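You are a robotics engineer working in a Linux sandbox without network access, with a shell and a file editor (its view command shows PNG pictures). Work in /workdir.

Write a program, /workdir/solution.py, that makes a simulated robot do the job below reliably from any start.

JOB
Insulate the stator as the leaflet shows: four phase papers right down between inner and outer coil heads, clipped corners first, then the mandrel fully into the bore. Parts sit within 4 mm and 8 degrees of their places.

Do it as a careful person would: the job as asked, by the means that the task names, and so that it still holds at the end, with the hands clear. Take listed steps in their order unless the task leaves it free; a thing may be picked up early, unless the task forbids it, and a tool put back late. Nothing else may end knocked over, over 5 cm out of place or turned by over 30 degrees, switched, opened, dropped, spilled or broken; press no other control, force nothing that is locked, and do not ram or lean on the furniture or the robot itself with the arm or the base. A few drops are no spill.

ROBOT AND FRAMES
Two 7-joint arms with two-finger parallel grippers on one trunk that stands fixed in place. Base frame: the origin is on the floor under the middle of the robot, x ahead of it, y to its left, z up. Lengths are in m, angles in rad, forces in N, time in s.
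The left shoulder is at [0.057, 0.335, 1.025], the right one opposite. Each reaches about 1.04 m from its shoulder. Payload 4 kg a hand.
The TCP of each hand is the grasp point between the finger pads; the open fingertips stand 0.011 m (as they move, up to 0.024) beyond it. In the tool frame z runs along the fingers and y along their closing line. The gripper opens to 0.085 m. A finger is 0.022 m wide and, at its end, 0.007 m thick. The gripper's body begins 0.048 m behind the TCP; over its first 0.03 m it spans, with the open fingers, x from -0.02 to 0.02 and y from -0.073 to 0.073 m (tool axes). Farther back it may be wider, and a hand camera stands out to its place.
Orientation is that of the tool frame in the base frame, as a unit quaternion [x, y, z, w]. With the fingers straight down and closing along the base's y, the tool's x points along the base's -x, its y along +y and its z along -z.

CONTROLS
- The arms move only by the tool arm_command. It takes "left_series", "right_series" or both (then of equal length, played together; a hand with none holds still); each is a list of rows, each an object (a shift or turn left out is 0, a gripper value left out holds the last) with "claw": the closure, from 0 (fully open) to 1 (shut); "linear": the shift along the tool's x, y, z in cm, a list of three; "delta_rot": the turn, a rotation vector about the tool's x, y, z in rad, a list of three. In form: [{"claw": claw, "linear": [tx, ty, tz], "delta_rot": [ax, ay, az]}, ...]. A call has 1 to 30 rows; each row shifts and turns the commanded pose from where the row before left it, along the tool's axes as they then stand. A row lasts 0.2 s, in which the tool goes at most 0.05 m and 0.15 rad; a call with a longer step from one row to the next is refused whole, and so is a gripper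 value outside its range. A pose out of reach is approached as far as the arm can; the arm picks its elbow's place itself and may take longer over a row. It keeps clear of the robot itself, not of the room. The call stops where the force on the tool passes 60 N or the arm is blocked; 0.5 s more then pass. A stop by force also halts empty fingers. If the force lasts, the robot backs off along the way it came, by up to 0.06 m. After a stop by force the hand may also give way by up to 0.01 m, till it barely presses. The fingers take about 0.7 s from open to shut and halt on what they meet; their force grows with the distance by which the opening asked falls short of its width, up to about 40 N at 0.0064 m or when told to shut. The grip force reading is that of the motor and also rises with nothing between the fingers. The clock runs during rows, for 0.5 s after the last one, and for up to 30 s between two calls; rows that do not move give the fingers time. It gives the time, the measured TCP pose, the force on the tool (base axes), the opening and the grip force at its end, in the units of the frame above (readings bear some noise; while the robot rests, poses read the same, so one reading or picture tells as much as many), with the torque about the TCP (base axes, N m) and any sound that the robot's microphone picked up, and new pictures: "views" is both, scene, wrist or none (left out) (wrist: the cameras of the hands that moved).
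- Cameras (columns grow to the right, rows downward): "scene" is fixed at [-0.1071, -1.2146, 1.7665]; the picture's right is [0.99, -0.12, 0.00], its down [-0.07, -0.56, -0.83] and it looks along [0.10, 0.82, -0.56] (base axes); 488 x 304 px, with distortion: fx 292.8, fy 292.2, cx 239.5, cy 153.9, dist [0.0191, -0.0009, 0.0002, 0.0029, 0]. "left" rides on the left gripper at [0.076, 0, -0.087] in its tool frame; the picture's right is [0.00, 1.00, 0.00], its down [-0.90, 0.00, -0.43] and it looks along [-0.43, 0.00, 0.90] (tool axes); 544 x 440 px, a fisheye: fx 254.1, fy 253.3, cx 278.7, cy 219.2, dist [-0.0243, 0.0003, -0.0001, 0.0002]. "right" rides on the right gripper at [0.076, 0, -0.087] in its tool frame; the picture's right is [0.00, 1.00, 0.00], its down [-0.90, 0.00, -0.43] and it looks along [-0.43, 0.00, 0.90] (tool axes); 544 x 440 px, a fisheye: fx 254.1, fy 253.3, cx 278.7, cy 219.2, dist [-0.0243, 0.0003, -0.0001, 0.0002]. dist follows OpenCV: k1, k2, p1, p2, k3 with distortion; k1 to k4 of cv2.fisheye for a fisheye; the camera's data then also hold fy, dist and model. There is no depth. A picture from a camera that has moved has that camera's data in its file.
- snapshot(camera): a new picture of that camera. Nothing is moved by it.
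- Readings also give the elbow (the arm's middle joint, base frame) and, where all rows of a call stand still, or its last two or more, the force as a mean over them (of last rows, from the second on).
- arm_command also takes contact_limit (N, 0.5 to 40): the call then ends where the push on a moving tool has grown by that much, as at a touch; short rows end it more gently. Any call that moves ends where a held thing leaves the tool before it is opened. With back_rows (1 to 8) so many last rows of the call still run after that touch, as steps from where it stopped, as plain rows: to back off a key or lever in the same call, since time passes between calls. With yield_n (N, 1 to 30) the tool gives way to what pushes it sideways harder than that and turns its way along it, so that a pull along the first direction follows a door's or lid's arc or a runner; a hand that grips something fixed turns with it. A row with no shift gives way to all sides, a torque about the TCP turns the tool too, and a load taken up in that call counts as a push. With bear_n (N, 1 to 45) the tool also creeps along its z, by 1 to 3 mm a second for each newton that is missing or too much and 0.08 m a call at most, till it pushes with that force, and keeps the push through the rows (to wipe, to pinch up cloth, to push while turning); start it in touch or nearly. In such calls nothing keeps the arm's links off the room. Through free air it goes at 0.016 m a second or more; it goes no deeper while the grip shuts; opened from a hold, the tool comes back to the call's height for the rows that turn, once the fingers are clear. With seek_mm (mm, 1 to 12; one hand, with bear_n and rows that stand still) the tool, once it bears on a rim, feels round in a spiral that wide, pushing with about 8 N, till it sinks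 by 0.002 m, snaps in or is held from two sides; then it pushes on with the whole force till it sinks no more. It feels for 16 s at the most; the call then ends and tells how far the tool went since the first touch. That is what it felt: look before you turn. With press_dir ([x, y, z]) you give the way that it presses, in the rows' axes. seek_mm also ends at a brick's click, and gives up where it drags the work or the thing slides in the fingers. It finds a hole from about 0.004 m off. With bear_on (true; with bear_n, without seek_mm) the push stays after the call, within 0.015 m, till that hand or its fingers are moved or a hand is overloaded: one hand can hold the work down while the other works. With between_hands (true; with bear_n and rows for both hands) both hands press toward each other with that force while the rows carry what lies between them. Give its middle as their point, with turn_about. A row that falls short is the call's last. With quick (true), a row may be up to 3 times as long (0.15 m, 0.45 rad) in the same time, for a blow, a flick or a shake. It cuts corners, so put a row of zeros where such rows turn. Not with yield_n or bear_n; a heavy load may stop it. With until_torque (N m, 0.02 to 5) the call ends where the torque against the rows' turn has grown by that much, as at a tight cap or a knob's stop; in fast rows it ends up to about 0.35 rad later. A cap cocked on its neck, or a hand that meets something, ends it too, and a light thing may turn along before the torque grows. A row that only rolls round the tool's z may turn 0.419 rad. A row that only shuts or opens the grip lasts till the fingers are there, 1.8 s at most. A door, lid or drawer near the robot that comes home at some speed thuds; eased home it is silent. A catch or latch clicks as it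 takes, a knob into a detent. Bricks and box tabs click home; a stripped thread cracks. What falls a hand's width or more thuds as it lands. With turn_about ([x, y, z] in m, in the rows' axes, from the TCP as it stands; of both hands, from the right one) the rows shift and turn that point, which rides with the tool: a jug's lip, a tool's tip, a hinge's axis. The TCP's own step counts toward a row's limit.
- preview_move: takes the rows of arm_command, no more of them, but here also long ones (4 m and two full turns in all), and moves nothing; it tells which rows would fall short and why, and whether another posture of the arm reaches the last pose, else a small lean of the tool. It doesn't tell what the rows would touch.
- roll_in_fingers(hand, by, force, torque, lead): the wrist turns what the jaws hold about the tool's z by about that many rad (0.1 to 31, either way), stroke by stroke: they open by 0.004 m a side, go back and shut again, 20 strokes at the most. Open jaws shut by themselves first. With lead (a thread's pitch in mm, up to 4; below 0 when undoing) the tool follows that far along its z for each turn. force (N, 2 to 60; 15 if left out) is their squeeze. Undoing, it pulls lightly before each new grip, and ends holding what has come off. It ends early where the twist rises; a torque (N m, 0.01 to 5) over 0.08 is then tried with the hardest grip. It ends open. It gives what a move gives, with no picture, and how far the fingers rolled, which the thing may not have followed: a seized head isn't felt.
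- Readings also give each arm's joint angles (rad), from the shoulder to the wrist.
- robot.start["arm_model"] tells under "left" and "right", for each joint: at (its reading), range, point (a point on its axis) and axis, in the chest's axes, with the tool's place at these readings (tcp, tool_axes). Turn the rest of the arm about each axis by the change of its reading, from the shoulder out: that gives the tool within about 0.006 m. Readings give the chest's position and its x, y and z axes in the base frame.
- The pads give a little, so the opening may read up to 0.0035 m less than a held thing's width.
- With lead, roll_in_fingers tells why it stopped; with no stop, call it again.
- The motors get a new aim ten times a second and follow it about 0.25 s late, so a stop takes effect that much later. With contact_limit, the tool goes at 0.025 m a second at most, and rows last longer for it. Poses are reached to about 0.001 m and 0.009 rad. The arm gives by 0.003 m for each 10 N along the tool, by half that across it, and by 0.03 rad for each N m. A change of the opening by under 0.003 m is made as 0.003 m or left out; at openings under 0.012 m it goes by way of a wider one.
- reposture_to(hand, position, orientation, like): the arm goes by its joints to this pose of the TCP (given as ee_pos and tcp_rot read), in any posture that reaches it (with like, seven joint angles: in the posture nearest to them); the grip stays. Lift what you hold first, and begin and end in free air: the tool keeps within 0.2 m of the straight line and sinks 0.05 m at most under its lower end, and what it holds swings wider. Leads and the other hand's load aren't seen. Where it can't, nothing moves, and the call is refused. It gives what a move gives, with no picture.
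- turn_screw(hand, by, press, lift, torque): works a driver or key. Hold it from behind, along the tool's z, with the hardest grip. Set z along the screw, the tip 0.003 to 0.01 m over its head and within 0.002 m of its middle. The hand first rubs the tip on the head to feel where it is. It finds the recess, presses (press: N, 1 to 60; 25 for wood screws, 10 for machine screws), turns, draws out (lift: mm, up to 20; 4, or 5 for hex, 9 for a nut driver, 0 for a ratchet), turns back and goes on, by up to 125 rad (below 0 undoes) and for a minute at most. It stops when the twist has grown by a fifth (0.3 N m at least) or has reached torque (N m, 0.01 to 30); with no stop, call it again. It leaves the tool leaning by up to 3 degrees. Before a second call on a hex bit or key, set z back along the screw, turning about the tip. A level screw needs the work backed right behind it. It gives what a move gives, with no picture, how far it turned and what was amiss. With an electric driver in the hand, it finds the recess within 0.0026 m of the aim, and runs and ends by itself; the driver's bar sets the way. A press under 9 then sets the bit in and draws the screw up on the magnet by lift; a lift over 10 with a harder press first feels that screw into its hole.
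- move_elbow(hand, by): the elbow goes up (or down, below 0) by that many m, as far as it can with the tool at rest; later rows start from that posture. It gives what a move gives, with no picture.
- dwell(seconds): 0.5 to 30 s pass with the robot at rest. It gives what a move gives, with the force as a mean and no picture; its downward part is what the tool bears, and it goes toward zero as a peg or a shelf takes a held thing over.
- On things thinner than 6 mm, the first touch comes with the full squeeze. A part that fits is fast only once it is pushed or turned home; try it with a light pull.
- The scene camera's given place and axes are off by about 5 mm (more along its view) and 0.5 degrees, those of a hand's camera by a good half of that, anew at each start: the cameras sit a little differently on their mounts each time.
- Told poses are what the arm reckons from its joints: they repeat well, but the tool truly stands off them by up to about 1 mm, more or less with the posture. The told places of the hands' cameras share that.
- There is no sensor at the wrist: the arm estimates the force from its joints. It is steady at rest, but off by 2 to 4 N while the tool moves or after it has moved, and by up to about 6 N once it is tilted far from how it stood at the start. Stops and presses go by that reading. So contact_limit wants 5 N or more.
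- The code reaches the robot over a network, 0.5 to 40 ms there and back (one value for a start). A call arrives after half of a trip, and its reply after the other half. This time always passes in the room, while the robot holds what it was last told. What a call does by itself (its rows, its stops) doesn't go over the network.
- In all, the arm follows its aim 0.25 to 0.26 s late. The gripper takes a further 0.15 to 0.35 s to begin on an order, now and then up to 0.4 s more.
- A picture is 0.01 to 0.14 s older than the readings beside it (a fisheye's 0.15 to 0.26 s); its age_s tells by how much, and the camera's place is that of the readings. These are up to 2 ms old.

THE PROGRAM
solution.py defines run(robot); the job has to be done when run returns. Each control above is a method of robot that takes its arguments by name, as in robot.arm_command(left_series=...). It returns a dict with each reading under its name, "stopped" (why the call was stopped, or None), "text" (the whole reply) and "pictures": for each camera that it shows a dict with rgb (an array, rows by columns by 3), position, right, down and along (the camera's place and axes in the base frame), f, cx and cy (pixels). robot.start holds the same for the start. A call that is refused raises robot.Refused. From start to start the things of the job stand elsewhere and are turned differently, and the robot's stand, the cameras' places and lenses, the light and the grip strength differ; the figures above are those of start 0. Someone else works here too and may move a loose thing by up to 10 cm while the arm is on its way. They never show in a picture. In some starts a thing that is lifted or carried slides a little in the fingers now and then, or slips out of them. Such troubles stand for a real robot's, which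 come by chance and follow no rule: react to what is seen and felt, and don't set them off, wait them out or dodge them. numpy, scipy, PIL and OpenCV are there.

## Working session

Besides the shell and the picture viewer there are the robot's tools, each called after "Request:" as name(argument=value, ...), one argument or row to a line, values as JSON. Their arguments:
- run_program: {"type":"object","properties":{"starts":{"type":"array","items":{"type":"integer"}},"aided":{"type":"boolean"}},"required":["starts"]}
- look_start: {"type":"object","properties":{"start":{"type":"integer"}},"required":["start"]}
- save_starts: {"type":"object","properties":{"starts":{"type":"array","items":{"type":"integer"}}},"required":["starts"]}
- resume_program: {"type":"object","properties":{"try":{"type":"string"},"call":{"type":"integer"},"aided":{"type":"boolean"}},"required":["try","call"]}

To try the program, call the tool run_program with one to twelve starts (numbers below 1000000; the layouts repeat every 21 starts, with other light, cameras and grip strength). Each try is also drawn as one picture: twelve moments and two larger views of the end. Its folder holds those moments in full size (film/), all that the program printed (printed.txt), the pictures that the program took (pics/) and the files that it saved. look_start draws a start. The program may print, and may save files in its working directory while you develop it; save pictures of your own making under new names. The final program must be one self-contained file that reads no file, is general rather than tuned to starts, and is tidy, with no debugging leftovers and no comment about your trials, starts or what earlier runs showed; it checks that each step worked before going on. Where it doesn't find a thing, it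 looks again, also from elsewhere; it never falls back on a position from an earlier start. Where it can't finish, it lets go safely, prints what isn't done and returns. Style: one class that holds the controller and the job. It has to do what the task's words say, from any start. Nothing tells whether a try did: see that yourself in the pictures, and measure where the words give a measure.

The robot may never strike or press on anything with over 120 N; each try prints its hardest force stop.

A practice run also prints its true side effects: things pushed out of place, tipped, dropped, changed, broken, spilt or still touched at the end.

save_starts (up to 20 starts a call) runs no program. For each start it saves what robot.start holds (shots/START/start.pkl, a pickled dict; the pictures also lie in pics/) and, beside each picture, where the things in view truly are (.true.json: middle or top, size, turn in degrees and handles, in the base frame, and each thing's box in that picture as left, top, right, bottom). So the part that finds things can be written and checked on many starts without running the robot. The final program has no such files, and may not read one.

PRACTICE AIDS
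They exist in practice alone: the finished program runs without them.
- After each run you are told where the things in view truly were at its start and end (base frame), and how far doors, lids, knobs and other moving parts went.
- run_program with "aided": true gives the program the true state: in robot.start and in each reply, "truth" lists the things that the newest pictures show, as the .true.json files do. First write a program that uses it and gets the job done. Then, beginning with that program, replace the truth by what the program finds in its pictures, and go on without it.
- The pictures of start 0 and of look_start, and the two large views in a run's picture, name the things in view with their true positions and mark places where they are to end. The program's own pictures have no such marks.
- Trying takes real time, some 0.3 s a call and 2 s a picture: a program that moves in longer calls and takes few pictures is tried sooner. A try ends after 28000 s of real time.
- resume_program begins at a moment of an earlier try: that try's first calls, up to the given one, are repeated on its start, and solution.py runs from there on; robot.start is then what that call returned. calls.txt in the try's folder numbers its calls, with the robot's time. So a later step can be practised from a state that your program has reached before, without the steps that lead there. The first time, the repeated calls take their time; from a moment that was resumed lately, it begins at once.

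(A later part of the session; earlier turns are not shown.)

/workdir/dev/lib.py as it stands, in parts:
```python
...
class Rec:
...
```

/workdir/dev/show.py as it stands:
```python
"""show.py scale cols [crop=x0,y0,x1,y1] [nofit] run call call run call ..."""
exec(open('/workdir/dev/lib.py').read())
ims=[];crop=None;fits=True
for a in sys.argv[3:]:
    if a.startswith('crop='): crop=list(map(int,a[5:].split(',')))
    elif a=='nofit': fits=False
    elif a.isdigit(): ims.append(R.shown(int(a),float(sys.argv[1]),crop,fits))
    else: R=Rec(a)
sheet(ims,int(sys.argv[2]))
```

```bash
cd /workdir && cat src/d_job.py; cat build.sh dev/wrap.py
```

```text
    # ---------------------------------------------------------------- searching

    def nearer_hand(self, point):
        return min(HANDS, key=lambda hand: norm(self.shoulder[hand][:2] - point[:2]))

    def overviews(self, hand, hint=None):
        """Pictures of the bench from ever new places, beginning with the hinted one."""
        across = self.homeward(hand, self.belief) + np.pi / 2
        places = [np.r_[self.belief[:2], BENCH] + self.polar(0.22, across + turn, 0)
                  for turn in (np.pi, 0, -np.pi / 2)]
        if hint is not None:
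            places = [np.r_[hint[:2, 3], BENCH]] + sorted(places, key=lambda at: norm(at[:2] - hint[:2, 3]))
        for place in places:
            yield self.look_at(hand, place, 0.33)

    def find_stator(self):
        """Find the stator, and with it first hints of where the holder and the mandrel stand."""
        def searching():
            views = [self.view_of(hand, self.robot.start["pictures"][hand]) for hand in HANDS]
            for hand in HANDS:
                self.park(hand)
            yield views
            for x, y in ((0.62, 0.1), (0.6, -0.3), (0.55, 0.5), (0.35, -0.7), (0.35, 0.7)):
                target = np.array([x, y, BENCH])
                yield [self.look_at(self.nearer_hand(target), target, 0.42)]

        for views in searching():
            score, stator = max((self.spot_stator(view, (0.5, 0), 0.8) for view in views), key=lambda s: s[0])
            if score < 0.3:
                continue
            self.belief[:2] = stator[:2, 3]
            self.note_papers(max(map(self.spot_papers, views), key=len))
            self.mandrel = next((pose for pose in map(self.spot_mandrel, views) if pose is not None), None)
            middle = stator if self.holder is None else (stator + self.holder) / 2
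            if self.survey(self.nearer_hand(middle[:3, 3])):
                return
        raise RuntimeError("the stator was not found")

    def survey(self, hand):
        """Look at the stator from three sides, which also calibrates this hand's camera."""
        sightings = []
        for turn in (-1.1, 0.0, 1.1):
            view = self.look_at(hand, np.r_[self.belief[:2], COIL_TOP], 0.21, turn)
            score, centre = self.spot_stator(view, self.belief, 0.14, 0.002)
            if score > 0.5:
                sightings.append((view, centre))
                if not self.surveyed:
                    self.belief[:2] = np.mean([centre[:2, 3] for _, centre in sightings], 0)
        if sightings and not self.surveyed:
            self.belief[2] = self.stator_yaw(sightings)
        views = [view for view, centre in sightings if self.measure_stator(view, centre)]
        if views:
            self.surveyed.add(hand)
        return views

    def note_papers(self, papers):
        self.papers = papers
        if papers:
            self.holder = np.mean([paper @ self.frame((PAPER_RADIUS, 0, 0)) for paper in papers], 0)

    def find_papers(self):
        """Find the papers that still stand in the holder."""
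        self.papers = []
        for view in self.overviews(self.active, self.holder):
            self.note_papers(max(self.papers, self.spot_papers(view), key=len))
            if len(self.papers) >= len(self.todo) - 1:
                return
        if not self.papers:
            raise RuntimeError("no paper was found in the holder")

    def find_mandrel(self):
        for view in self.overviews(self.active, self.mandrel):
            mandrel = self.spot_mandrel(view)
            if mandrel is not None:
                self.mandrel = mandrel
                return
        raise RuntimeError("the mandrel was not found")

    # ---------------------------------------------------------------- the papers

    def paper_grip(self, side, lean, along):
        """The tool's pose in a paper's frame: a leaning pinch of its upper edge, so far along to one side."""
        depth = 0.021
        before = min(FINGER_WIDTH * np.cos(lean), depth / np.tan(lean))
        after = min(depth * np.tan(lean), (PAPER_SPAN - along) * PAPER_RADIUS)
        angle = side * (along + (after - before) / 2 / PAPER_RADIUS)
        heading = angle + side * np.pi / 2
        radius = PAPER_RADIUS - (before + after) ** 2 / (16 * PAPER_RADIUS)
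        corner = self.polar(radius, angle, PAPER_HEIGHT - depth) + self.polar((before - after) / 2, heading, 0)
        return self.frame(corner) @ self.fingers_down(heading, lean) @ self.frame((FINGER_WIDTH / 2, 0, -FINGER_TIP))

    def grip_choices(self):
        """Each hand with each grip, and a cost that favours a good view along the paper into the gap."""
        for hand, side, lean, along in itertools.product(HANDS, (1, -1), range(5, 51, 5), (20, 10, 0)):
            cost = ((lean - 18) / 20) ** 2 + abs(10 - along) / 12 + 2 * (hand != self.active)
            yield cost, hand, self.paper_grip(side, np.radians(lean), np.radians(along))

    def plan_paper(self, gap):
        """Choose the hand, paper and grip for this gap so that the other gaps can be served too."""
        gaps = ([gap] + [other for other in self.todo if other in GAPS and other != gap])[:len(self.papers)]
        choices = list(self.grip_choices())
        pick = np.array([[cost + self.strain(hand, paper @ grip, 0.04) + self.crowding(paper @ grip)
                          for cost, hand, grip in choices] for paper in self.papers])
        place = np.array([[self.strain(hand, self.seat(name) @ grip, 0.035) for _, hand, grip in choices]
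                          for name in gaps])
        costs = pick[:, None] + place[None]
        best = costs.min(2)
        order = min(itertools.permutations(range(len(self.papers)), len(gaps)),
                    key=lambda papers: best[papers, range(len(gaps))].sum())
        if best[order[0], 0] >= 100:
            raise RuntimeError(f"no paper can be brought to the {gap} gap")
        _, hand, grip = choices[costs[order[0], 0].argmin()]
        return hand, order[0], grip

    def holds_paper(self, hand):
        return self.holds(hand, 0.0004, 0.006)

    def pinch(self, hand, tool):
        """Lower the open fingers over a paper and shut them; tell whether they hold it."""
        if self.settle(hand, self.raised(tool, 0.018)) and self.move(hand, tool, 0.004, contact_limit=7):
            self.open_to(hand, 0)
            if self.holds_paper(hand):
                return True
            self.open_to(hand, 0.02)
        self.move(hand, self.raised(self.aim[hand], 0.03))
        return False

    def take_paper(self, gap):
        """Draw a paper out of the holder; give the hand and its grip."""
        for _ in range(5):
            if not self.papers:
                self.find_papers()
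            hand, index, grip = self.plan_paper(gap)
            if hand not in self.surveyed:
                self.survey(hand)
            self.use(hand)
            self.open_to(hand, 0.02)
            if self.fly(hand, self.raised(self.papers[index] @ grip, 0.04)):
                paper = self.match_in_holder(self.look(hand), self.papers[index])
                if paper is not None and self.pinch(hand, paper @ grip):
                    del self.papers[index]
                    self.move(hand, self.raised(self.aim[hand], 0.03), 0.006)
                    if self.holds_paper(hand):
                        return hand, grip
            self.papers = []
        raise RuntimeError("no paper could be taken from the holder")

    def regard_held_paper(self, hand, grip, hidden=0.0):
        """Measure the stator and the paper in the fingers; give the true grip and the arm's drift."""
        view = self.look(hand)
        self.measure_stator(view)
        tool = self.frame(view.drift) @ view.tool
        fit = self.match([view], PAPER_MIX, self.paper_pieces(hidden), tool @ inv(grip),
                         tool @ self.frame((0, 0, 0.017)), (0.004, 0.0007, 0.002, 0.012, 0.05, 0.025))
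        return (inv(fit.pose) @ tool if fit.likeness > 0.7 else grip), view.drift

    def insert_paper(self, hand, gap, grip):
        """Lower the held paper into its gap and let go; False if it was lost on the way."""
        hover = COIL_TOP - CORE_TOP + 0.01
        self.fly(hand, self.raised(self.seat(gap) @ grip, hover + 0.005), pace=0.03)
        for aside in (0, 0, 0.0015, -0.0015, 0.003, -0.003):
            for _ in range(3):
                if not self.holds_paper(hand):
                    return False
                grip, drift = self.regard_held_paper(hand, grip)
                goal = self.frame(-drift) @ self.seat(gap) @ self.frame((aside, 0, 0)) @ grip
                off = self.pose(hand)[:2, 3] - goal[:2, 3]
                self.settle(hand, self.raised(goal, hover))
                if norm(off) < 0.0025:
                    break
            self.move(hand, self.raised(goal, -0.001), 0.002, contact_limit=6)
            if not self.holds_paper(hand):
                return False
            if self.pose(hand)[2, 3] - goal[2, 3] < 0.011:
                self.let_paper_go(hand)
                return True
            self.move(hand, self.raised(goal, hover), 0.005)
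        raise RuntimeError(f"the paper does not go into the {gap} gap")

    def let_paper_go(self, hand):
        self.open_to(hand, 0.013)
        self.move(hand, self.within_reach(hand, self.raised(self.aim[hand], 0.045)), 0.01)

    def misplacement(self, gap, paper):
        middle = (0.0467, 0, PAPER_HEIGHT / 2)
        return norm(self.placed(paper, middle) - self.placed(self.seat(gap), middle))

    def insulate(self, gap):
        for _ in range(3):
            hand, grip = self.take_paper(gap)
            if self.insert_paper(hand, gap, grip):
                view = self.look(hand)
                self.measure_stator(view)
                paper = self.match_in_gap([view], gap)
                self.todo.remove(gap)
                return
            raise RuntimeError("a paper was lost")

    # ---------------------------------------------------------------- the mandrel

    def plan_mandrel(self):
        """Choose the hand and the tool poses, in the mandrel's frame, at the bench and at the bore."""
        seat = self.upright(*self.belief[:2], MANDREL_SEAT)
        plans = []
        for hand, lean in itertools.product(HANDS, np.radians(np.arange(0, 46, 5))):
            grips = [self.frame(0.091 * UP) @ self.fingers_down(heading, lean)
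                     for heading in np.radians(np.arange(0, 360, 10))]
            pick = [self.strain(hand, self.mandrel @ grip, 0.07) + self.crowding(self.mandrel @ grip, False)
                    + 0.1 * abs(self.posture(hand, self.mandrel @ grip)[2]) for grip in grips]
            place = [self.strain(hand, seat @ grip, 0.08) + 0.1 * abs(self.posture(hand, seat @ grip)[2])
                     for grip in grips]
            plans.append((min(pick) + min(place) + 2 * lean, hand, grips[np.argmin(pick)], grips[np.argmin(place)]))
        cost, *plan = min(plans, key=lambda plan: plan[0])
        if cost >= 100:
            raise RuntimeError("the mandrel is out of reach")
        return plan

    def holds_mandrel(self, hand):
        return self.holds(hand, 0.036, 0.048)

    def take_mandrel(self):
        """Grip the mandrel by its knob; give the hand and the grip with which it goes into the bore."""
        for _ in range(5):
            hand, pick, place = self.plan_mandrel()
            self.use(hand)
            self.open_to(hand, 0.085)
            if self.fly(hand, self.raised(self.mandrel @ pick, 0.055)):
                mandrel = self.match_mandrel(self.look(hand), self.mandrel, (0.004, 0.004, 0, 0, 0, 0))
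                if mandrel is not None and self.apart(mandrel, self.mandrel)[0] < 0.015:
                    self.settle(hand, self.raised(mandrel @ pick, 0.04))
                    if self.move(hand, mandrel @ pick, 0.005, contact_limit=10):
                        self.open_to(hand, 0)
                        if self.holds_mandrel(hand):
                            return hand, place
                        self.open_to(hand, 0.085)
            self.find_mandrel()
        raise RuntimeError("the mandrel could not be gripped")

    def insert_mandrel(self, hand, grip):
        """Lower the held mandrel into the bore until its collar rests; False if it was lost on the way."""
        hover = CORE_TOP + PAPER_HEIGHT + 0.01 - MANDREL_SEAT
        seat = self.upright(*self.belief[:2], MANDREL_SEAT)
        self.move(hand, self.raised(self.aim[hand], 0.02), 0.007)
        self.fly(hand, self.raised(seat @ grip, hover), level=0.995, pace=0.025)
        for aside in ((0, 0), (0, 0), (0.002, 0), (-0.002, 0), (0, 0.002), (0, -0.002)):
            if not self.holds_mandrel(hand):
                return False
            view = self.look(hand)
            held = self.match_mandrel(view, view.tool @ inv(grip), (0.003, 0.0005, 0.003, 0.005, 0.015, 0), view.tool)
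            if held is not None:
                grip = inv(held) @ view.tool
            goal = self.frame((*aside, 0)) @ seat @ grip
            self.settle(hand, self.raised(goal, hover - 0.005))
            self.move(hand, self.raised(goal, -0.006), 0.004, contact_limit=14)
            if self.pose(hand)[2, 3] - goal[2, 3] < 0.005:
                self.open_to(hand, 0.06)
                self.move(hand, self.within_reach(hand, self.raised(self.aim[hand], 0.06)), 0.015)
                return True
            self.move(hand, self.raised(goal, hover), 0.01)
        raise RuntimeError("the mandrel does not go into the bore")

    def fit_mandrel(self):
        self.use(self.nearer_hand((self.stator if self.mandrel is None else self.mandrel)[:3, 3]))
        views = self.survey(self.active)
        for gap in GAPS:
            self.match_in_gap(views, gap)
        self.find_mandrel()
        hand, grip = self.take_mandrel()
        if not self.insert_mandrel(hand, grip):
            raise RuntimeError("the mandrel was lost")
        view = self.look_at(hand, np.r_[self.belief[:2], COIL_TOP], 0.25)
        self.measure_stator(view)
        self.match_mandrel(view, self.upright(*self.belief[:2], MANDREL_SEAT), (0.002, 0.002, 0.01, 0, 0, 0))
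        self.todo.remove("mandrel")

    # ---------------------------------------------------------------- the job

    def run(self):
        try:
            self.find_stator()
            self.find_papers()
            for gap in GAPS:
                self.insulate(gap)
            self.fit_mandrel()
        except (RuntimeError, self.robot.Refused) as trouble:
            print(f"Stopped: {trouble}. Not done: {', '.join(self.todo)}.")
        if self.active:
            self.park(self.active)


def run(robot):
    StatorJob(robot).run()
#!/bin/sh
# build.sh [dev [extra]] : join the parts into solution.py
cd /workdir; cat src/a_head.py src/b_motion.py src/c_vision.py src/d_job.py > solution.py
[ "$1" = dev ] && cat dev/wrap.py $2 >> solution.py
python3 -m py_compile solution.py; python3 -m pyflakes solution.py 2>/dev/null; wc -l solution.py


# ======================= development wrapper (not part of the final program) =======================
import pickle, traceback
np.set_printoptions(suppress=True, linewidth=200, precision=4, legacy="1.25")


LOG = open('log.txt', 'w')


class Recorder:
    def __init__(s, robot):
        s._r = robot; s.start = robot.start; s.Refused = robot.Refused; s.log = [('start', {}, s.pack(robot.start))]; s.truth = robot.start.get('truth', [])
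    def pack(s, r):
        r = dict(r); r['pictures'] = {k: dict(p, rgb=cv2.imencode('.jpg', p['rgb'], [cv2.IMWRITE_JPEG_QUALITY, 97, cv2.IMWRITE_JPEG_SAMPLING_FACTOR, 0x111111])[1].tobytes()) for k, p in r.get('pictures', {}).items() if k != 'scene'}
        return r
    def __getattr__(s, name):
        def call(**kw):
            r = getattr(s._r, name)(**kw); s.log.append((name, kw, s.pack(r))); s.truth = r.get('truth', s.truth)
            return r
        return call


class Dev(StatorJob):
    count = 0
    def say(s, *a): print('%3d %6.1f' % (len(s.robot.log) - 1, s.state['time_s']), *a, file=LOG, flush=True)
    def play(s, hand, path, **o):
        ok = super().play(hand, path, **o); here = s.pose(hand)
        if not ok or o or len(path) > 8:
            s.say('play', hand, len(path), o or '', 'ok' if ok else 'NOT', path[-1][:3, 3].round(3), 'err', ((here - path[-1])[:3, 3] * 1000).round(1), round(s.apart(here, path[-1])[1], 3), s.state[hand + '_ft_force'], s.state[hand + '_width'],
                  np.round(s.posture(hand, path[-1]), 2), np.round(s.state[hand + '_joint angles'], 1), (s.state['stopped'] or '')[:150])
        return ok
    def open_to(s, hand, w):
        super().open_to(hand, w)
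        if w == 0: s.say('shut', s.state[hand + '_width'], s.state[hand + '_grasp_force'], s.state[hand + '_ft_force'], s.state['stopped'] or '')
    def measure_stator(s, view, *a):
        ok = super().measure_stator(view, *a)
        s.say('stator', 'ok' if ok else 'BAD', view.quality, s.belief[:2], round(np.degrees(s.belief[2]), 2), 'cam', (s.belief[3:].reshape(2, 6)[HANDS.index(view.hand)] * 1000).round(1), 'drift', (view.drift * 1000).round(1))
        return ok
    def spot(s, view, mask, height, template, *a, **k):
        r = super().spot(view, mask, height, template, *a, **k)
        s.say('spot', template.__name__, [(round(float(a), 2), b[:2, 3].round(3).tolist()) for a, b in r if a > 0.3])
        return r
    def match(s, views, mix, pieces, pose, pivot, spread, *a):
        f = super().match(views, mix, pieces, pose, pivot, spread, *a)
        name, mid = {PAPER_MIX: ('curved', (0.0467, 0, 0.018)), WOOD_MIX: ('holder', (0, 0, 0.752)), CREAM_MIX: ('mandrel', (0, 0, 0.0535))}[mix]
        c = s.placed(f.pose, mid); d = inv(pivot) @ f.pose @ inv(pose) @ pivot
        T = sorted((t for t in s.robot.truth if name in t['name']), key=lambda t: norm(c - t['centre']))
        yaw = np.degrees(np.arctan2(f.pose[1, 0], f.pose[0, 0]))
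        if f.likeness > 0.55 or pose[2, 3] > 0.76 or name == 'mandrel': s.say('match', name, c, 'yaw %.1f tilt %.1f' % (yaw, np.degrees(np.arccos(min(1, f.pose[2, 2])))), 'c %d l %.2f' % (f.contrast, f.likeness), 'moved', (d[:3, 3] * 1000).round(1), np.degrees(s.turn_of(d)).round(1),
              *(('TRUE-est', ((T[0]['centre'] - c) * 1000).round(1), T[0]['yaw'], T[0]['tilt']) if T else ()))
        s.fits.append((views[-1].call, [s.project(views[-1], s.placed(f.pose, pieces))][0].astype(np.float32)))
        return f
    def view_of(s, hand, p):
        v = super().view_of(hand, p); v.call = (len(s.robot.log) - 1, hand); return v
    def plan_paper(s, gap):
        r = super().plan_paper(gap); g = r[2]
        s.say('PLAN', gap, r[0], r[1], 'lean %.0f at %.0f' % (np.degrees(np.arccos(-g[2, 2])), np.degrees(np.arctan2(g[1, 3], g[0, 3]))))
        return r
    def plan_mandrel(s):
        r = super().plan_mandrel(); s.say('PLAN mandrel', r[0], 'lean %.0f' % np.degrees(np.arccos(-r[1][2, 2]))); return r


def run(robot):
    rec = Recorder(robot); job = Dev(rec); job.fits = []
    try:
        job.run()
    except Exception:
        print(traceback.format_exc())
    print('END stator', job.belief[:3], 'todo', job.todo, 'time', job.state['time_s'], 'calls', len(rec.log))
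    pickle.dump(dict(log=rec.log, fits=job.fits, belief=job.belief), open('record.pkl', 'wb'))
```

```bash
cd /workdir && ls runs | awk -F_ '{print $1}' | uniq -c | tail -8; ls runs/017_start11; cat dev/x_drop.py dev/x_edge.py; cat dev/lib.py; cat dev/ev.py; tail -40 runs/017_start11/log.txt | cut -c1-220
```

```text
      1 011
      6 012
     12 013
      2 014
      6 015
     12 016
      7 017
      1 018
calls.txt
film
film.png
log.txt
pics
printed.txt
record.pkl
solution.py

def run(robot):
    rec = Recorder(robot); job = s = Dev(rec); job.fits = []
    rng = np.random.default_rng(int(abs(robot.start['pictures']['left']['position'][0]) * 1e7))
    try:
        s.find_stator(); s.find_papers()
        for gap in GAPS:
            hand, grip = s.take_paper(gap)
            goal = s.raised(s.seat(gap) @ grip, 0.035); start = s.aim[hand]; level = 0.94
            up, over = (s.within_reach(hand, s.raised(tool, max(level - tool[2, 3], 0))) for tool in (start, goal))
            path = s.line(start, up, 0.03) + [up] + s.sweep(hand, up, over, 0.03) + [over]
            n = int(rng.integers(2, min(20, len(path) - 3)))
            steps = [inv(a) @ b for a, b in zip([start] + path, path[:n + 4])]
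            rows = [{"linear": (100 * st[:3, 3]).tolist(), "delta_rot": s.turn_of(st).tolist(), 'claw': 1.0 if i < n else 0.92} for i, st in enumerate(steps)]
            s.state = rec.arm_command(**{hand + '_series': rows}); s.aim[hand] = s.pose(hand)
            at = s.aim[hand][:3, 3].copy()
            s.open_to(hand, 0.085)
            s.look_at(hand, np.r_[at[:2], BENCH], 0.33)
            known = getattr(s, 'known', []) + [s.placed(p, (0.0467, 0, 0.018)) for p in s.papers]
            T = [t for t in rec.truth if 'curved' in t['name'] and all(norm(np.array(t['centre']) - k) > 0.008 for k in known)]
            s.say('DROP', gap, 'row', n, 'of', len(path), 'at', at.round(3), [(t['centre'], t['yaw'], t['tilt'], t['foot_top_z']) for t in T], 'r %.3f' % (norm(np.array(T[0]['centre'][:2]) - s.belief[:2]) if T else 0))
            s.known = getattr(s, 'known', []) + [np.array(t['centre']) for t in T]
            if T:
                for turn in (-1.0, 1.0):
                    s.look_at(hand, np.array(T[0]['centre']), 0.2, turn)
                s.say('SHOTS', len(rec.log) - 1)
            s.todo.remove(gap)
    except Exception:
        print(traceback.format_exc()[-200:])
    pickle.dump(dict(log=rec.log, fits=job.fits, belief=job.belief), open('record.pkl', 'wb'))

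def run(robot):
    rec = Recorder(robot); s = Dev(rec); s.fits = []
    for hand in HANDS: s.park(hand)
    hand = 'left'; first = True
    for edge in (0.39, 0.44, 0.54):
        for y in (-0.2, -0.05, 0.1, 0.25, 0.4):
            out = []
            for az in (-65, -45, -25, 0, 25, 45, 65):
                a = np.radians(az); z = np.array([np.cos(a), np.sin(a), 0]); x = np.cross(UP, z) * (1 if az > 0 else -1)
                tool = np.eye(4); tool[:3, :3] = np.transpose([x, np.cross(z, x), z]); tool[:3, 3] = np.array([edge, y, 0.745]) - 0.025 * z
                over = s.raised(tool, 0.15)
                path = s.line(s.aim[hand], over, 0.06); path = [s.between(s.aim[hand], over, k / 24) for k in range(1, 25)] + s.line(over, tool, 0.04)
                steps = [inv(p) @ q for p, q in zip([s.aim[hand]] + path, path)]
                rows = [{"linear": (100 * st[:3, 3]).tolist(), "delta_rot": s.turn_of(st).tolist()} for st in steps]
                r = robot.preview_move(left_series=rows)
                if first: print(r); first = False
                s.say(edge, y, az, np.round(s.posture(hand, tool), 2), r['text'][:330].replace('\n', ' | '))
import sys,pickle,time,types,glob,re
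exec(''.join(open(f'/workdir/src/{n}.py').read() for n in ('a_head','b_motion','c_vision','d_job')))
np.set_printoptions(suppress=True,linewidth=200,precision=4,legacy='1.25')
def unpack(r):
    r=dict(r); r['pictures']={k:dict(p,rgb=cv2.imdecode(np.frombuffer(p['rgb'],np.uint8),1)) for k,p in r['pictures'].items()}; return r
class Rec:
    def __init__(s,name):
        s.dir=glob.glob(f'/workdir/runs/{name}')[0] if not name.startswith('/') else name
        d=pickle.load(open(s.dir+'/record.pkl','rb')); s.log=d['log']; s.fits=d['fits']
        s.job=StatorJob(types.SimpleNamespace(start=unpack(s.log[0][2]))); s.job.belief=d['belief']
        s.shots=[i for i,l in enumerate(s.log) if l[0]=='snapshot']
    def view(s,call,hand=None):
        r=unpack(s.log[call][2]); hand=hand or s.log[call][1]['camera']; s.job.state=s.log[max(call-1,0)][2]
        v=s.job.view_of(hand,r['pictures'][hand]); v.truth=r.get('truth',[]); v.raw=r['pictures'][hand]['rgb']; v.call=call; return v
    def shown(s,call,sc=1,crop=None,fits=True):
        v=s.view(call); return outline(v,[q for (c,h),q in s.fits if c==call and fits],sc,crop,'%s:%d'%(s.dir.split('/')[-1],call))
def outline(v,polys,sc=1,crop=None,text=''):
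    im=cv2.resize(v.raw[...,::-1],None,fx=sc,fy=sc,interpolation=cv2.INTER_CUBIC)
    for P in polys:
        m=np.zeros(im.shape[:2],np.uint8)
        for q in P: cv2.fillConvexPoly(m,cv2.convexHull(np.round(((q+.5)*sc-.5)*16).astype(np.int32)),255,8,4)
        cv2.drawContours(im,cv2.findContours(m,cv2.RETR_LIST,cv2.CHAIN_APPROX_NONE)[0],-1,(0,255,0),1)
    if crop: im=im[int(crop[1]*sc):int(crop[3]*sc),int(crop[0]*sc):int(crop[2]*sc)].copy()
    cv2.putText(im,text,(4,14),0,0.45,(0,255,255),1); return im
def sheet(ims,cols,out='/workdir/pics/a.png'):
    H=max(i.shape[0] for i in ims);W=max(i.shape[1] for i in ims)
    ims=[np.pad(i,((0,H-i.shape[0]),(0,W-i.shape[1]),(0,0))) for i in ims]
    while len(ims)%cols: ims.append(np.zeros_like(ims[0]))
    cv2.imwrite(out,np.vstack([np.hstack(ims[i:i+cols]) for i in range(0,len(ims),cols)]))
"""ev.py runs... : the unusual events of tries"""
import sys,re,glob
for d in sorted(sum((glob.glob(f'/workdir/runs/{a}*') for a in sys.argv[1:]),[])):
    print('==',d.split('/')[-1],open(d+'/printed.txt').read().strip()[-400:])
    try: L=open(d+'/log.txt').read().splitlines()
    except OSError: continue
    print('   plans:',' | '.join(l.split('PLAN ')[1] for l in L if 'PLAN' in l))
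    for l in L:
        if ('NOT' in l and not re.search(r"contact_limit.*err \[ *\S+ +\S+ +[0-6]\.\d*\s*\].*force on the tool changed",l)) or 'BAD' in l or 'NOTE' in l: print('  ',l[:330])
 41   95.3 match curved [0.6118 0.2357 0.77  ] yaw 10.2 tilt 0.0 c 70 l 0.95 moved [ 1.  -0.5  0. ] [ 0.   0.  -0.8] TRUE-est [ 1.2 -0.7  0. ] 11.0 0
 41   95.3 match curved [0.6508 0.2433 0.77  ] yaw 10.3 tilt 0.0 c 65 l 0.94 moved [ 0.8 -0.4  0. ] [ 0.   0.  -0.6] TRUE-est [ 2.2 -0.3  0. ] 11.0 0
 41   95.3 PLAN right left 0 lean 20 at -7
 43  102.8 play left 26  ok [0.575 0.223 0.833] err [-0.   0.5  0.6] 0.004 [0.3, 0.9, 2.7] 0.0293 [0.58 1.15 2.28] [ 0.8  0.9  0.8  1.4 -0.3  1.2 -1.8] 
 45  103.8 match curved [0.5722 0.2292 0.77  ] yaw 12.9 tilt 0.0 c 46 l 0.75 moved [0.5 0.5 0. ] [0.  0.  0.9] TRUE-est [ 1.8 -1.2  0. ] 11.0 0
 48  107.5 play left 5 {'contact_limit': 7} ok [0.576 0.223 0.793] err [ 0.2 -0.1  1.9] 0.004 [-1.8, -0.2, 4.6] 0.0293 [0.57 1.08 2.31] [ 0.7  1.   0.7  1.4 -0.3  1.1 -1.8] 
 49  113.2 shut 0.0293 23.0 [-1.9, -0.3, 4.6] 
 52  125.2 play left 24  ok [0.522 0.252 0.963] err [-0.4 -0.8 -0.4] 0.008 [-0.9, -0.2, 0.5] 0.0293 [0.45 0.75 0.  ] [ 0.4  0.3  0.3  1.8 -0.1  0.8  0.1] 
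 54  126.2 spot board [(0.91, [0.63, 0.241]), (0.68, [0.61, -0.151]), (0.62, [0.814, 0.021])]
 54  126.2 match holder [0.6288 0.2395 0.752 ] yaw 10.9 tilt 0.0 c 50 l 0.95 moved [-1.7 -0.8  0. ] [ 0.   0.  -1.1] TRUE-est [ 2.2 -0.5  0. ] 11.0 0
 54  126.2 match curved [0.5722 0.2283 0.77  ] yaw 10.9 tilt 0.0 c 124 l 0.96 moved [ 1.  -0.3  0. ] [ 0.  0. -0.] TRUE-est [ 1.8 -0.3  0. ] 11.0 0
 54  126.2 match curved [0.6116 0.2361 0.77  ] yaw 10.5 tilt 0.0 c 58 l 0.95 moved [ 1.2 -0.1  0. ] [ 0.   0.  -0.4] TRUE-est [ 1.4 -1.1  0. ] 11.0 0
 54  126.2 match curved [0.6506 0.2432 0.77  ] yaw 9.8 tilt 0.0 c 63 l 0.94 moved [ 0.8 -0.6  0. ] [ 0.   0.  -1.1] TRUE-est [ 2.4 -0.2  0. ] 11.0 0
 54  126.2 PLAN right left 0 lean 20 at -7
 56  133.7 play left 26  ok [0.575 0.222 0.833] err [ 0.5 -0.1 -0.4] 0.006 [-1.4, -0.8, 1.5] 0.0293 [0.58 1.15 2.26] [ 0.8  0.9  0.8  1.4 -0.3  1.2 -1.8] 
 58  134.7 match curved [0.5721 0.2291 0.77  ] yaw 13.0 tilt 0.0 c 42 l 0.75 moved [0.1 1.  0. ] [0.  0.  2.1] TRUE-est [ 1.9 -1.1  0. ] 11.0 0
 60  137.7 play left 5 {'contact_limit': 7} ok [0.576 0.223 0.793] err [ 0.1 -0.   2. ] 0.001 [-1.9, 2.3, 6.9] 0.0293 [0.57 1.08 2.32] [ 0.8  1.   0.7  1.4 -0.3  1.1 -1.8] 
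 61  143.4 shut 0.0293 22.7 [-2.0, 2.3, 6.4] 
 64  155.5 play left 25  ok [0.522 0.252 0.963] err [-0.2  0.4 -0.3] 0.002 [0.9, 1.8, 1.1] 0.0293 [0.45 0.75 0.  ] [ 0.4  0.3  0.2  1.8 -0.1  0.8  0.1] 
 66  156.6 spot board [(0.92, [0.63, 0.241]), (0.67, [0.614, -0.151]), (0.61, [0.814, 0.017])]
 66  156.6 match holder [0.6291 0.2397 0.752 ] yaw 10.9 tilt 0.0 c 52 l 0.95 moved [-1.5 -0.7  0. ] [ 0.   0.  -1.1] TRUE-est [ 1.9 -0.7  0. ] 11.0 0
 66  156.6 match curved [0.5724 0.2286 0.77  ] yaw 10.7 tilt 0.0 c 107 l 0.96 moved [ 1.  -0.2  0. ] [ 0.   0.  -0.2] TRUE-est [ 1.6 -0.6  0. ] 11.0 0
 66  156.6 match curved [0.6118 0.2361 0.77  ] yaw 10.1 tilt 0.0 c 60 l 0.95 moved [ 1.1 -0.3  0. ] [ 0.   0.  -0.8] TRUE-est [ 1.2 -1.1  0. ] 11.0 0
 66  156.6 match curved [0.6508 0.2436 0.77  ] yaw 10.0 tilt 0.0 c 64 l 0.95 moved [ 0.9 -0.4  0. ] [ 0.   0.  -0.9] TRUE-est [ 2.2 -0.6  0. ] 11.0 0
 66  156.6 PLAN right left 0 lean 20 at -7
 68  164.0 play left 26  ok [0.576 0.223 0.833] err [-0.1 -0.  -0.2] 0.003 [-2.4, -0.1, 0.9] 0.0293 [0.58 1.15 2.26] [ 0.8  0.9  0.8  1.4 -0.3  1.1 -1.8] 
 70  165.0 match curved [0.5723 0.2289 0.77  ] yaw 12.7 tilt 0.0 c 43 l 0.74 moved [-0.   0.4  0. ] [0. 0. 2.] TRUE-est [ 1.7 -0.9  0. ] 11.0 0
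 72  168.1 play left 5 {'contact_limit': 7} ok [0.576 0.223 0.793] err [ 0.1 -0.1  1.9] 0.005 [-1.8, 0.1, 6.5] 0.0293 [0.57 1.08 2.31] [ 0.7  1.   0.7  1.4 -0.3  1.1 -1.8] 
 73  173.8 shut 0.0293 22.8 [-1.8, 0.0, 6.1] 
 76  185.7 play left 24  ok [0.522 0.252 0.963] err [-0.   0.1 -0.4] 0.004 [0.4, 2.0, 1.2] 0.0293 [ 0.45  0.75 -0.  ] [ 0.3  0.3  0.2  1.8 -0.1  0.8  0.1] 
 78  186.7 spot board [(0.92, [0.63, 0.241]), (0.67, [0.614, -0.151]), (0.65, [0.814, 0.017])]
 78  186.7 match holder [0.629  0.2398 0.752 ] yaw 10.9 tilt 0.0 c 55 l 0.95 moved [-1.4 -0.5  0. ] [ 0.   0.  -1.1] TRUE-est [ 2.  -0.8  0. ] 11.0 0
 78  186.7 match curved [0.5728 0.2281 0.77  ] yaw 11.0 tilt 0.0 c 91 l 0.93 moved [ 1.3 -0.9  0. ] [0.  0.  0.1] TRUE-est [ 1.2 -0.1  0. ] 11.0 0
 78  186.7 match curved [0.6117 0.2359 0.77  ] yaw 9.8 tilt 0.0 c 68 l 0.93 moved [ 1.1 -0.7  0. ] [ 0.   0.  -1.1] TRUE-est [ 1.3 -0.9  0. ] 11.0 0
 78  186.7 match curved [0.6507 0.2436 0.77  ] yaw 10.8 tilt 0.0 c 67 l 0.94 moved [ 0.8 -0.3  0. ] [ 0.   0.  -0.1] TRUE-est [ 2.3 -0.6  0. ] 11.0 0
 78  186.7 PLAN right left 0 lean 20 at -7
 80  194.2 play left 26  ok [0.576 0.222 0.833] err [-0.1 -0.4 -0.3] 0.006 [0.0, -0.9, 1.9] 0.0293 [0.58 1.15 2.26] [ 0.8  0.9  0.7  1.4 -0.3  1.2 -1.8] 
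 82  195.2 match curved [0.5723 0.2291 0.77  ] yaw 12.8 tilt 0.0 c 40 l 0.76 moved [-0.3  1.2  0. ] [0.  0.  1.9] TRUE-est [ 1.7 -1.1  0. ] 11.0 0
 84  198.3 play left 5 {'contact_limit': 7} ok [0.576 0.223 0.793] err [0.4 0.4 1.9] 0.001 [-1.2, -0.2, 6.3] 0.0293 [0.57 1.08 2.31] [ 0.7  1.   0.7  1.4 -0.3  1.1 -1.8] 
 85  204.0 shut 0.0293 23.0 [-1.3, 0.2, 5.8] 
```

View /workdir/start0/pics/000_scene.png

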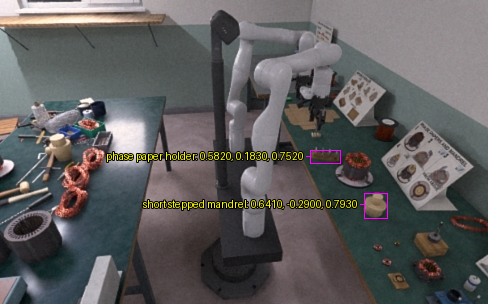

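```bash
cd /workdir && sed -n 14,40p runs/017_start11/log.txt | grep -v "match\|spot" | cut -c1-260; python3 - <<'E'
import sys; sys.path.insert(0,'dev')
from lib import *
r=Rec('017_start11')
for i,(n,kw,st) in enumerate(r.log[:50]):
    if i>24: print(i,n,st.get('left_width'),st.get('left_grasp_force'),(st.get('stopped') or '')[:80], [k for k in kw][:3])
print(r.shots)
E
```

```text
  6   29.1 play left 22  ok [0.698 0.151 0.963] err [-0.4 -0.3 -0.8] 0.005 [0.6, 1.5, -0.3] 0.0852 [ 0.67  1.37 -1.44] [ 0.   0.9 -0.3  0.8 -0.1  1.4  1.3] 
  9   33.6 play left 15  ok [0.635 0.114 0.963] err [ 0.1 -0.3  0.2] 0.005 [0.9, 2.5, 1.8] 0.0852 [0.55 0.79 0.  ] [ 0.4  0.6  0.1  1.4 -0.1  0.8  0.1] 
 12   38.1 play left 15  ok [0.646 0.02  0.955] err [-0.4 -0.4 -0.2] 0.004 [-1.1, -0.6, 0.6] 0.0852 [0.66 1.32 1.53] [ 0.9  0.9  0.6  0.9 -0.   1.3 -1.3] 
 14   39.1 stator ok (143, 145, 145) [0.7188 0.0817] -0.01 cam [ 0.   0.5 -5.   2.6 -0.1 -0. ] drift [0.  0.  0.4]
 14   39.1 stator ok (155, 158, 158) [0.7181 0.081 ] -0.01 cam [ 0.4  0.2 -5.2  3.8  1.2  0.2] drift [ 0.  -0.   0.1]
 14   39.1 stator ok (160, 164, 164) [0.7183 0.0807] -0.03 cam [ 0.2  0.  -5.4  4.9  2.1 -0. ] drift [-0.   0.2  0.2]
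 15   42.4 play left 13  ok [0.542 0.254 0.963] err [-1.  -0.2  0.2] 0.003 [1.8, 1.8, -0.3] 0.0852 [ 0.47  0.77 -0.  ] [ 0.3  0.3  0.2  1.8 -0.1  0.8  0.1] 
25 arm_command 0.0036 37.1  ['left_series']
26 arm_command 0.0068 0.0  ['left_series']
27 arm_command 0.0852 0.0  ['left_series']
28 arm_command 0.0852 0.0  ['left_series']
29 dwell 0.0852 0.0  ['seconds']
30 snapshot None None  ['camera']
31 arm_command 0.0852 0.0  ['left_series']
32 dwell 0.0852 0.1  ['seconds']
33 snapshot None None  ['camera']
34 arm_command 0.0855 2.5  ['left_series']
35 dwell 0.0861 3.0  ['seconds']
36 snapshot None None  ['camera']
37 arm_command 0.0289 21.8  ['left_series']
38 arm_command 0.0293 22.3  ['left_series']
39 arm_command 0.0293 22.8  ['left_series']
40 dwell 0.0293 22.6  ['seconds']
41 snapshot None None  ['camera']
42 arm_command 0.0293 23.2  ['left_series']
43 arm_command 0.0293 23.0  ['left_series']
44 dwell 0.0293 22.7  ['seconds']
45 snapshot None None  ['camera']
46 arm_command 0.0293 22.6  ['left_series']
47 arm_command 0.0293 22.6  ['left_series']
48 arm_command 0.0293 22.8  ['left_series', 'contact_limit']
49 arm_command 0.0293 23.0  ['left_series']
[8, 11, 14, 17, 21, 30, 33, 36, 41, 45, 54, 58, 66, 70, 78, 82]
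```

```bash
cd /workdir && python3 dev/show.py 1 3 nofit 017_start11 30 33 36 41 54 58; grep DROP runs/017_start11/log.txt | cut -c1-300
```

```text
 30   67.2 DROP far row 8 of 13 at [0.765 0.096 0.94 ] [([0.784, 0.238, 0.744], -39.0, 90, [0.74, 0.748])] r 0.170
```

View /workdir/pics/a.png

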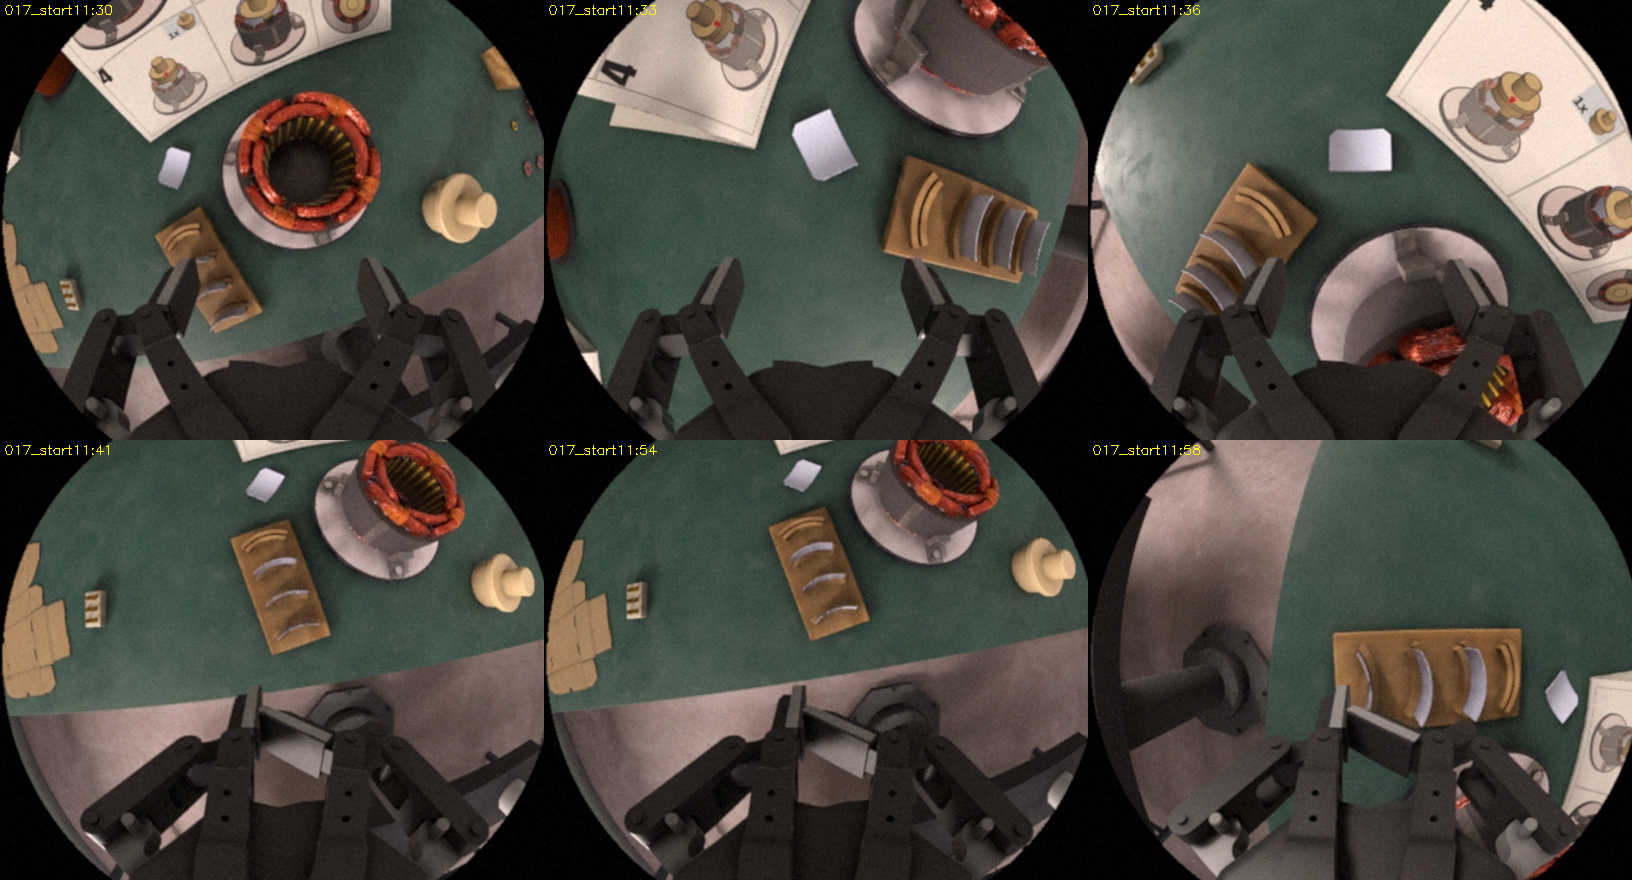

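```bash
cd /workdir && for r in 015_start6 015_start9 016_start18; do echo == $r; grep -A7 "PLAN mandrel" runs/$r/log.txt | tail -5 | cut -c1-330; done; echo; grep -n "PLAN\|shut\|match curved.* 0\.[89].*tilt\|NOT" runs/016_start21/log.txt | tail -14 | cut -c1-230; cat dev/slides.sh; ls runs/016_start21; cat runs/016_start21/printed.txt
```

```text
== 015_start6
113  185.2 match mandrel [ 0.6575 -0.1513  0.7935] yaw 0.0 tilt 0.0 c 37 l 0.83 moved [1.7 1.  0. ] [0. 0. 0.] TRUE-est [-0.5 -0.7 -0.5] -78.0 0
115  188.7 play right 9 {'contact_limit': 10} ok [ 0.657 -0.151  0.831] err [ 0.1  0.2 -0.5] 0.001 [-0.9, 1.1, 0.6] 0.0853 [0.55 0.64 0.95] [-0.2  0.9 -0.7  1.5  0.6  0.7  0.3] 
116  191.4 shut 0.0421 29.6 [-1.2, 0.9, -0.4] 
118  194.6 play right 17  NOT [0.67  0.03  0.983] err [ -12.9 -181.9  -27.8] 0.348 [0.8, 0.0, -0.2] 0.0133 [ 0.65  1.06 -0.02] [-0.2  0.8 -0.8  1.3  0.5  1.   0.3] stopped in row 5 (right hand): the held thing left the tool; the commanded pose is now the measured one
119  198.3 play right 16  ok [ 0.39  -0.455  1.125] err [-0.7 -0.1 -0.7] 0.004 [1.4, 0.5, -0.4] 0.0 [0.54 1.54 0.  ] [-0.9  0.1 -0.6  1.5  0.1  1.5 -0.1] 
== 015_start9
105  176.6 match mandrel [ 0.7632 -0.3458  0.7935] yaw 0.0 tilt 0.0 c 38 l 0.84 moved [ 1.5 -0.1  0. ] [0. 0. 0.] TRUE-est [-1.2  0.8 -0.5] -96.0 0
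108  180.9 play right 9 {'contact_limit': 10} ok [ 0.763 -0.346  0.831] err [-0.4  0.  -0.7] 0.005 [-1.5, 2.3, 2.1] 0.0853 [0.66 1.04 0.02] [-0.1  1.  -0.1  0.9  0.1  1.  -0. ] 
109  183.2 shut 0.0415 20.8 [-1.2, 4.5, 0.6] 
111  186.8 play right 19  NOT [ 0.67  -0.12   0.983] err [  60.  -145.4   12.3] 0.229 [-0.8, 1.0, 0.0] 0.016 [0.65 1.25 0.01] [ 0.   0.8 -0.2  0.8  0.1  1.4 -0. ] stopped in row 11 (right hand): the held thing left the tool; the commanded pose is now the measured one
112  190.4 play right 15  ok [ 0.387 -0.455  1.125] err [-0.6  0.1  0.4] 0.004 [-2.7, 2.9, 0.1] 0.0 [0.54 1.54 0.  ] [-0.4  0.1 -0.   1.5  0.   1.5  0. ] 
== 016_start18
105  187.2 match mandrel [ 0.6142 -0.2082  0.7935] yaw 0.0 tilt 0.0 c 42 l 0.88 moved [ 0.4 -0.   0. ] [0. 0. 0.] TRUE-est [ 0.8  0.2 -0.5] -53.0 0
108  191.4 play left 9 {'contact_limit': 10} ok [ 0.614 -0.208  0.831] err [-0.3  0.  -0.9] 0.004 [0.1, -1.0, 0.3] 0.0852 [0.65 0.71 0.13] [ 0.8  1.  -0.   1.   0.1  0.7 -0.1] 
109  193.8 shut 0.0415 42.3 [-0.3, 0.8, -0.1] 
111  196.2 play left 18  NOT [ 0.719 -0.02   0.983] err [-105.4 -188.4  -47.2] 0.171 [1.2, -0.2, 0.0] 0.0048 [ 0.66  0.99 -0.04] [ 0.8  0.9 -0.   0.9  0.1  0.9 -0.1] stopped in row 4 (left hand): the held thing left the tool; the commanded pose is now the measured one
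112  201.4 play left 23  ok [0.388 0.455 1.125] err [ 0.1 -0.5  1.5] 0.007 [1.2, -2.3, 0.7] 0.0 [ 0.54  1.54 -0.  ] [-0.   0.1  0.4  1.5 -0.   1.5  0.1] 

40: 14   28.5 PLAN far left 3 lean 35 at 15
44: 22   42.2 shut 0.0032 35.8 [-0.4, 1.1, -0.2] 
47: 26   48.6 match curved [ 0.7164 -0.0197  0.9001] yaw -0.2 tilt 3.9 c 109 l 0.98 moved [ 1.6  0.5 -1.1] [-1.  -3.6 -0.6] TRUE-est [ 0.6 -1.3 -2.1] 0.0 2
48: 30   56.2 play left 16 {'contact_limit': 6} NOT [ 0.718 -0.005  0.883] err [ 0.5 -0.2  8. ] 0.002 [0.5, 1.9, 1.6] 0.0032 [ 0.65  1.01 -1.57] [ 0.2  1.  -0.1  1.  -0.7  1.   1.5] stopped in row 16 (left hand): the force on the 
50: 34   60.0 match curved [ 0.7171 -0.0204  0.8662] yaw -0.4 tilt 0.0 c 97 l 0.94 moved [ 0.5 -0.6  2.2] [ 0.   0.  -0.3] TRUE-est [-0.1 -0.6 -2.2] 0.0 0
51: 34   60.0 PLAN right left 0 lean 20 at -7
55: 42   74.6 shut 0.0029 35.6 [1.7, 1.0, 1.4] 
58: 46   82.2 match curved [ 0.6728 -0.0656  0.9011] yaw -85.3 tilt 4.2 c 66 l 0.92 moved [ 3.  -0.7 -0.5] [-1.3  2.7 -5.8] TRUE-est [ -1.8  -0.4 -20.1] -83.0 5
59: 50   87.5 play left 16 {'contact_limit': 6} NOT [ 0.662 -0.069  0.885] err [-0.1 -0.8 21. ] 0.009 [4.5, 0.3, 1.5] 0.0007 [0.67 1.09 0.61] [ 0.9  1.   0.6  0.9 -0.3  1.1 -0.3] stopped in row 11 (left hand): the force on the too
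61: 53   89.6 match curved [ 0.6701 -0.0683  0.8945] yaw -90.4 tilt 2.0 c 67 l 0.95 moved [ 0.4  1.7 -0.7] [-2.2  1.1 -0.5] TRUE-est [ -3.1   2.3 -20.5] -91.0 4
62: 55   92.9 play left 16 {'contact_limit': 6} NOT [ 0.662 -0.068  0.884] err [-0.7 -0.1 21.8] 0.007 [2.6, 1.1, 0.9] 0.0007 [0.68 1.17 0.62] [ 0.9  1.   0.6  0.8 -0.3  1.2 -0.4] stopped in row 10 (left hand): the force on the too
64: 58   94.8 match curved [ 0.6718 -0.0687  0.8968] yaw -90.0 tilt 4.2 c 65 l 0.89 moved [ 2.3  1.8 -2.4] [-2.5  2.8 -1.2] TRUE-est [ -3.8   2.7 -23.8] -92.0 8
65: 60   96.5 play left 1  NOT [ 0.661 -0.068  0.913] err [ 0.7 -0.1  0. ] 0.007 [1.9, 1.7, 1.3] 0.0 [0.71 1.39 0.56] [ 0.8  1.1  0.6  0.6 -0.3  1.4 -0.4] stopped in row 1 (left hand): the held thing left the tool; the commanded p
66: 61   98.9 play left 16 {'contact_limit': 6} NOT [ 0.661 -0.068  0.882] err [ 0.6 -0.9 19.8] 0.006 [1.5, 1.3, 2.0] 0.0 [0.7  1.31 0.58] [ 0.8  1.1  0.6  0.6 -0.3  1.3 -0.4] stopped in row 10 (left hand): the force on the tool c
for d in "$@"; do echo "== $d"; awk '/shut/{f=1} f&&/match curved|match mandrel/{print substr($0,1,170); f=0} /left the tool/{print substr($0,1,60)" LOST"}' $d/log.txt | sed -E 's/match curved \[[^]]*\]//' ; done
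calls.txt
film
film.png
log.txt
pics
printed.txt
record.pkl
solution.py
Stopped: a paper was lost. Not done: right, near, left, mandrel.
END stator [ 0.6699 -0.0194 -0.002 ] todo ['right', 'near', 'left', 'mandrel'] time 103.7 calls 63
```

```bash
cd /workdir && python3 dev/show.py 2 3 crop=150,120,410,380 016_start21 26 46 53
```

```text
(no output)
```

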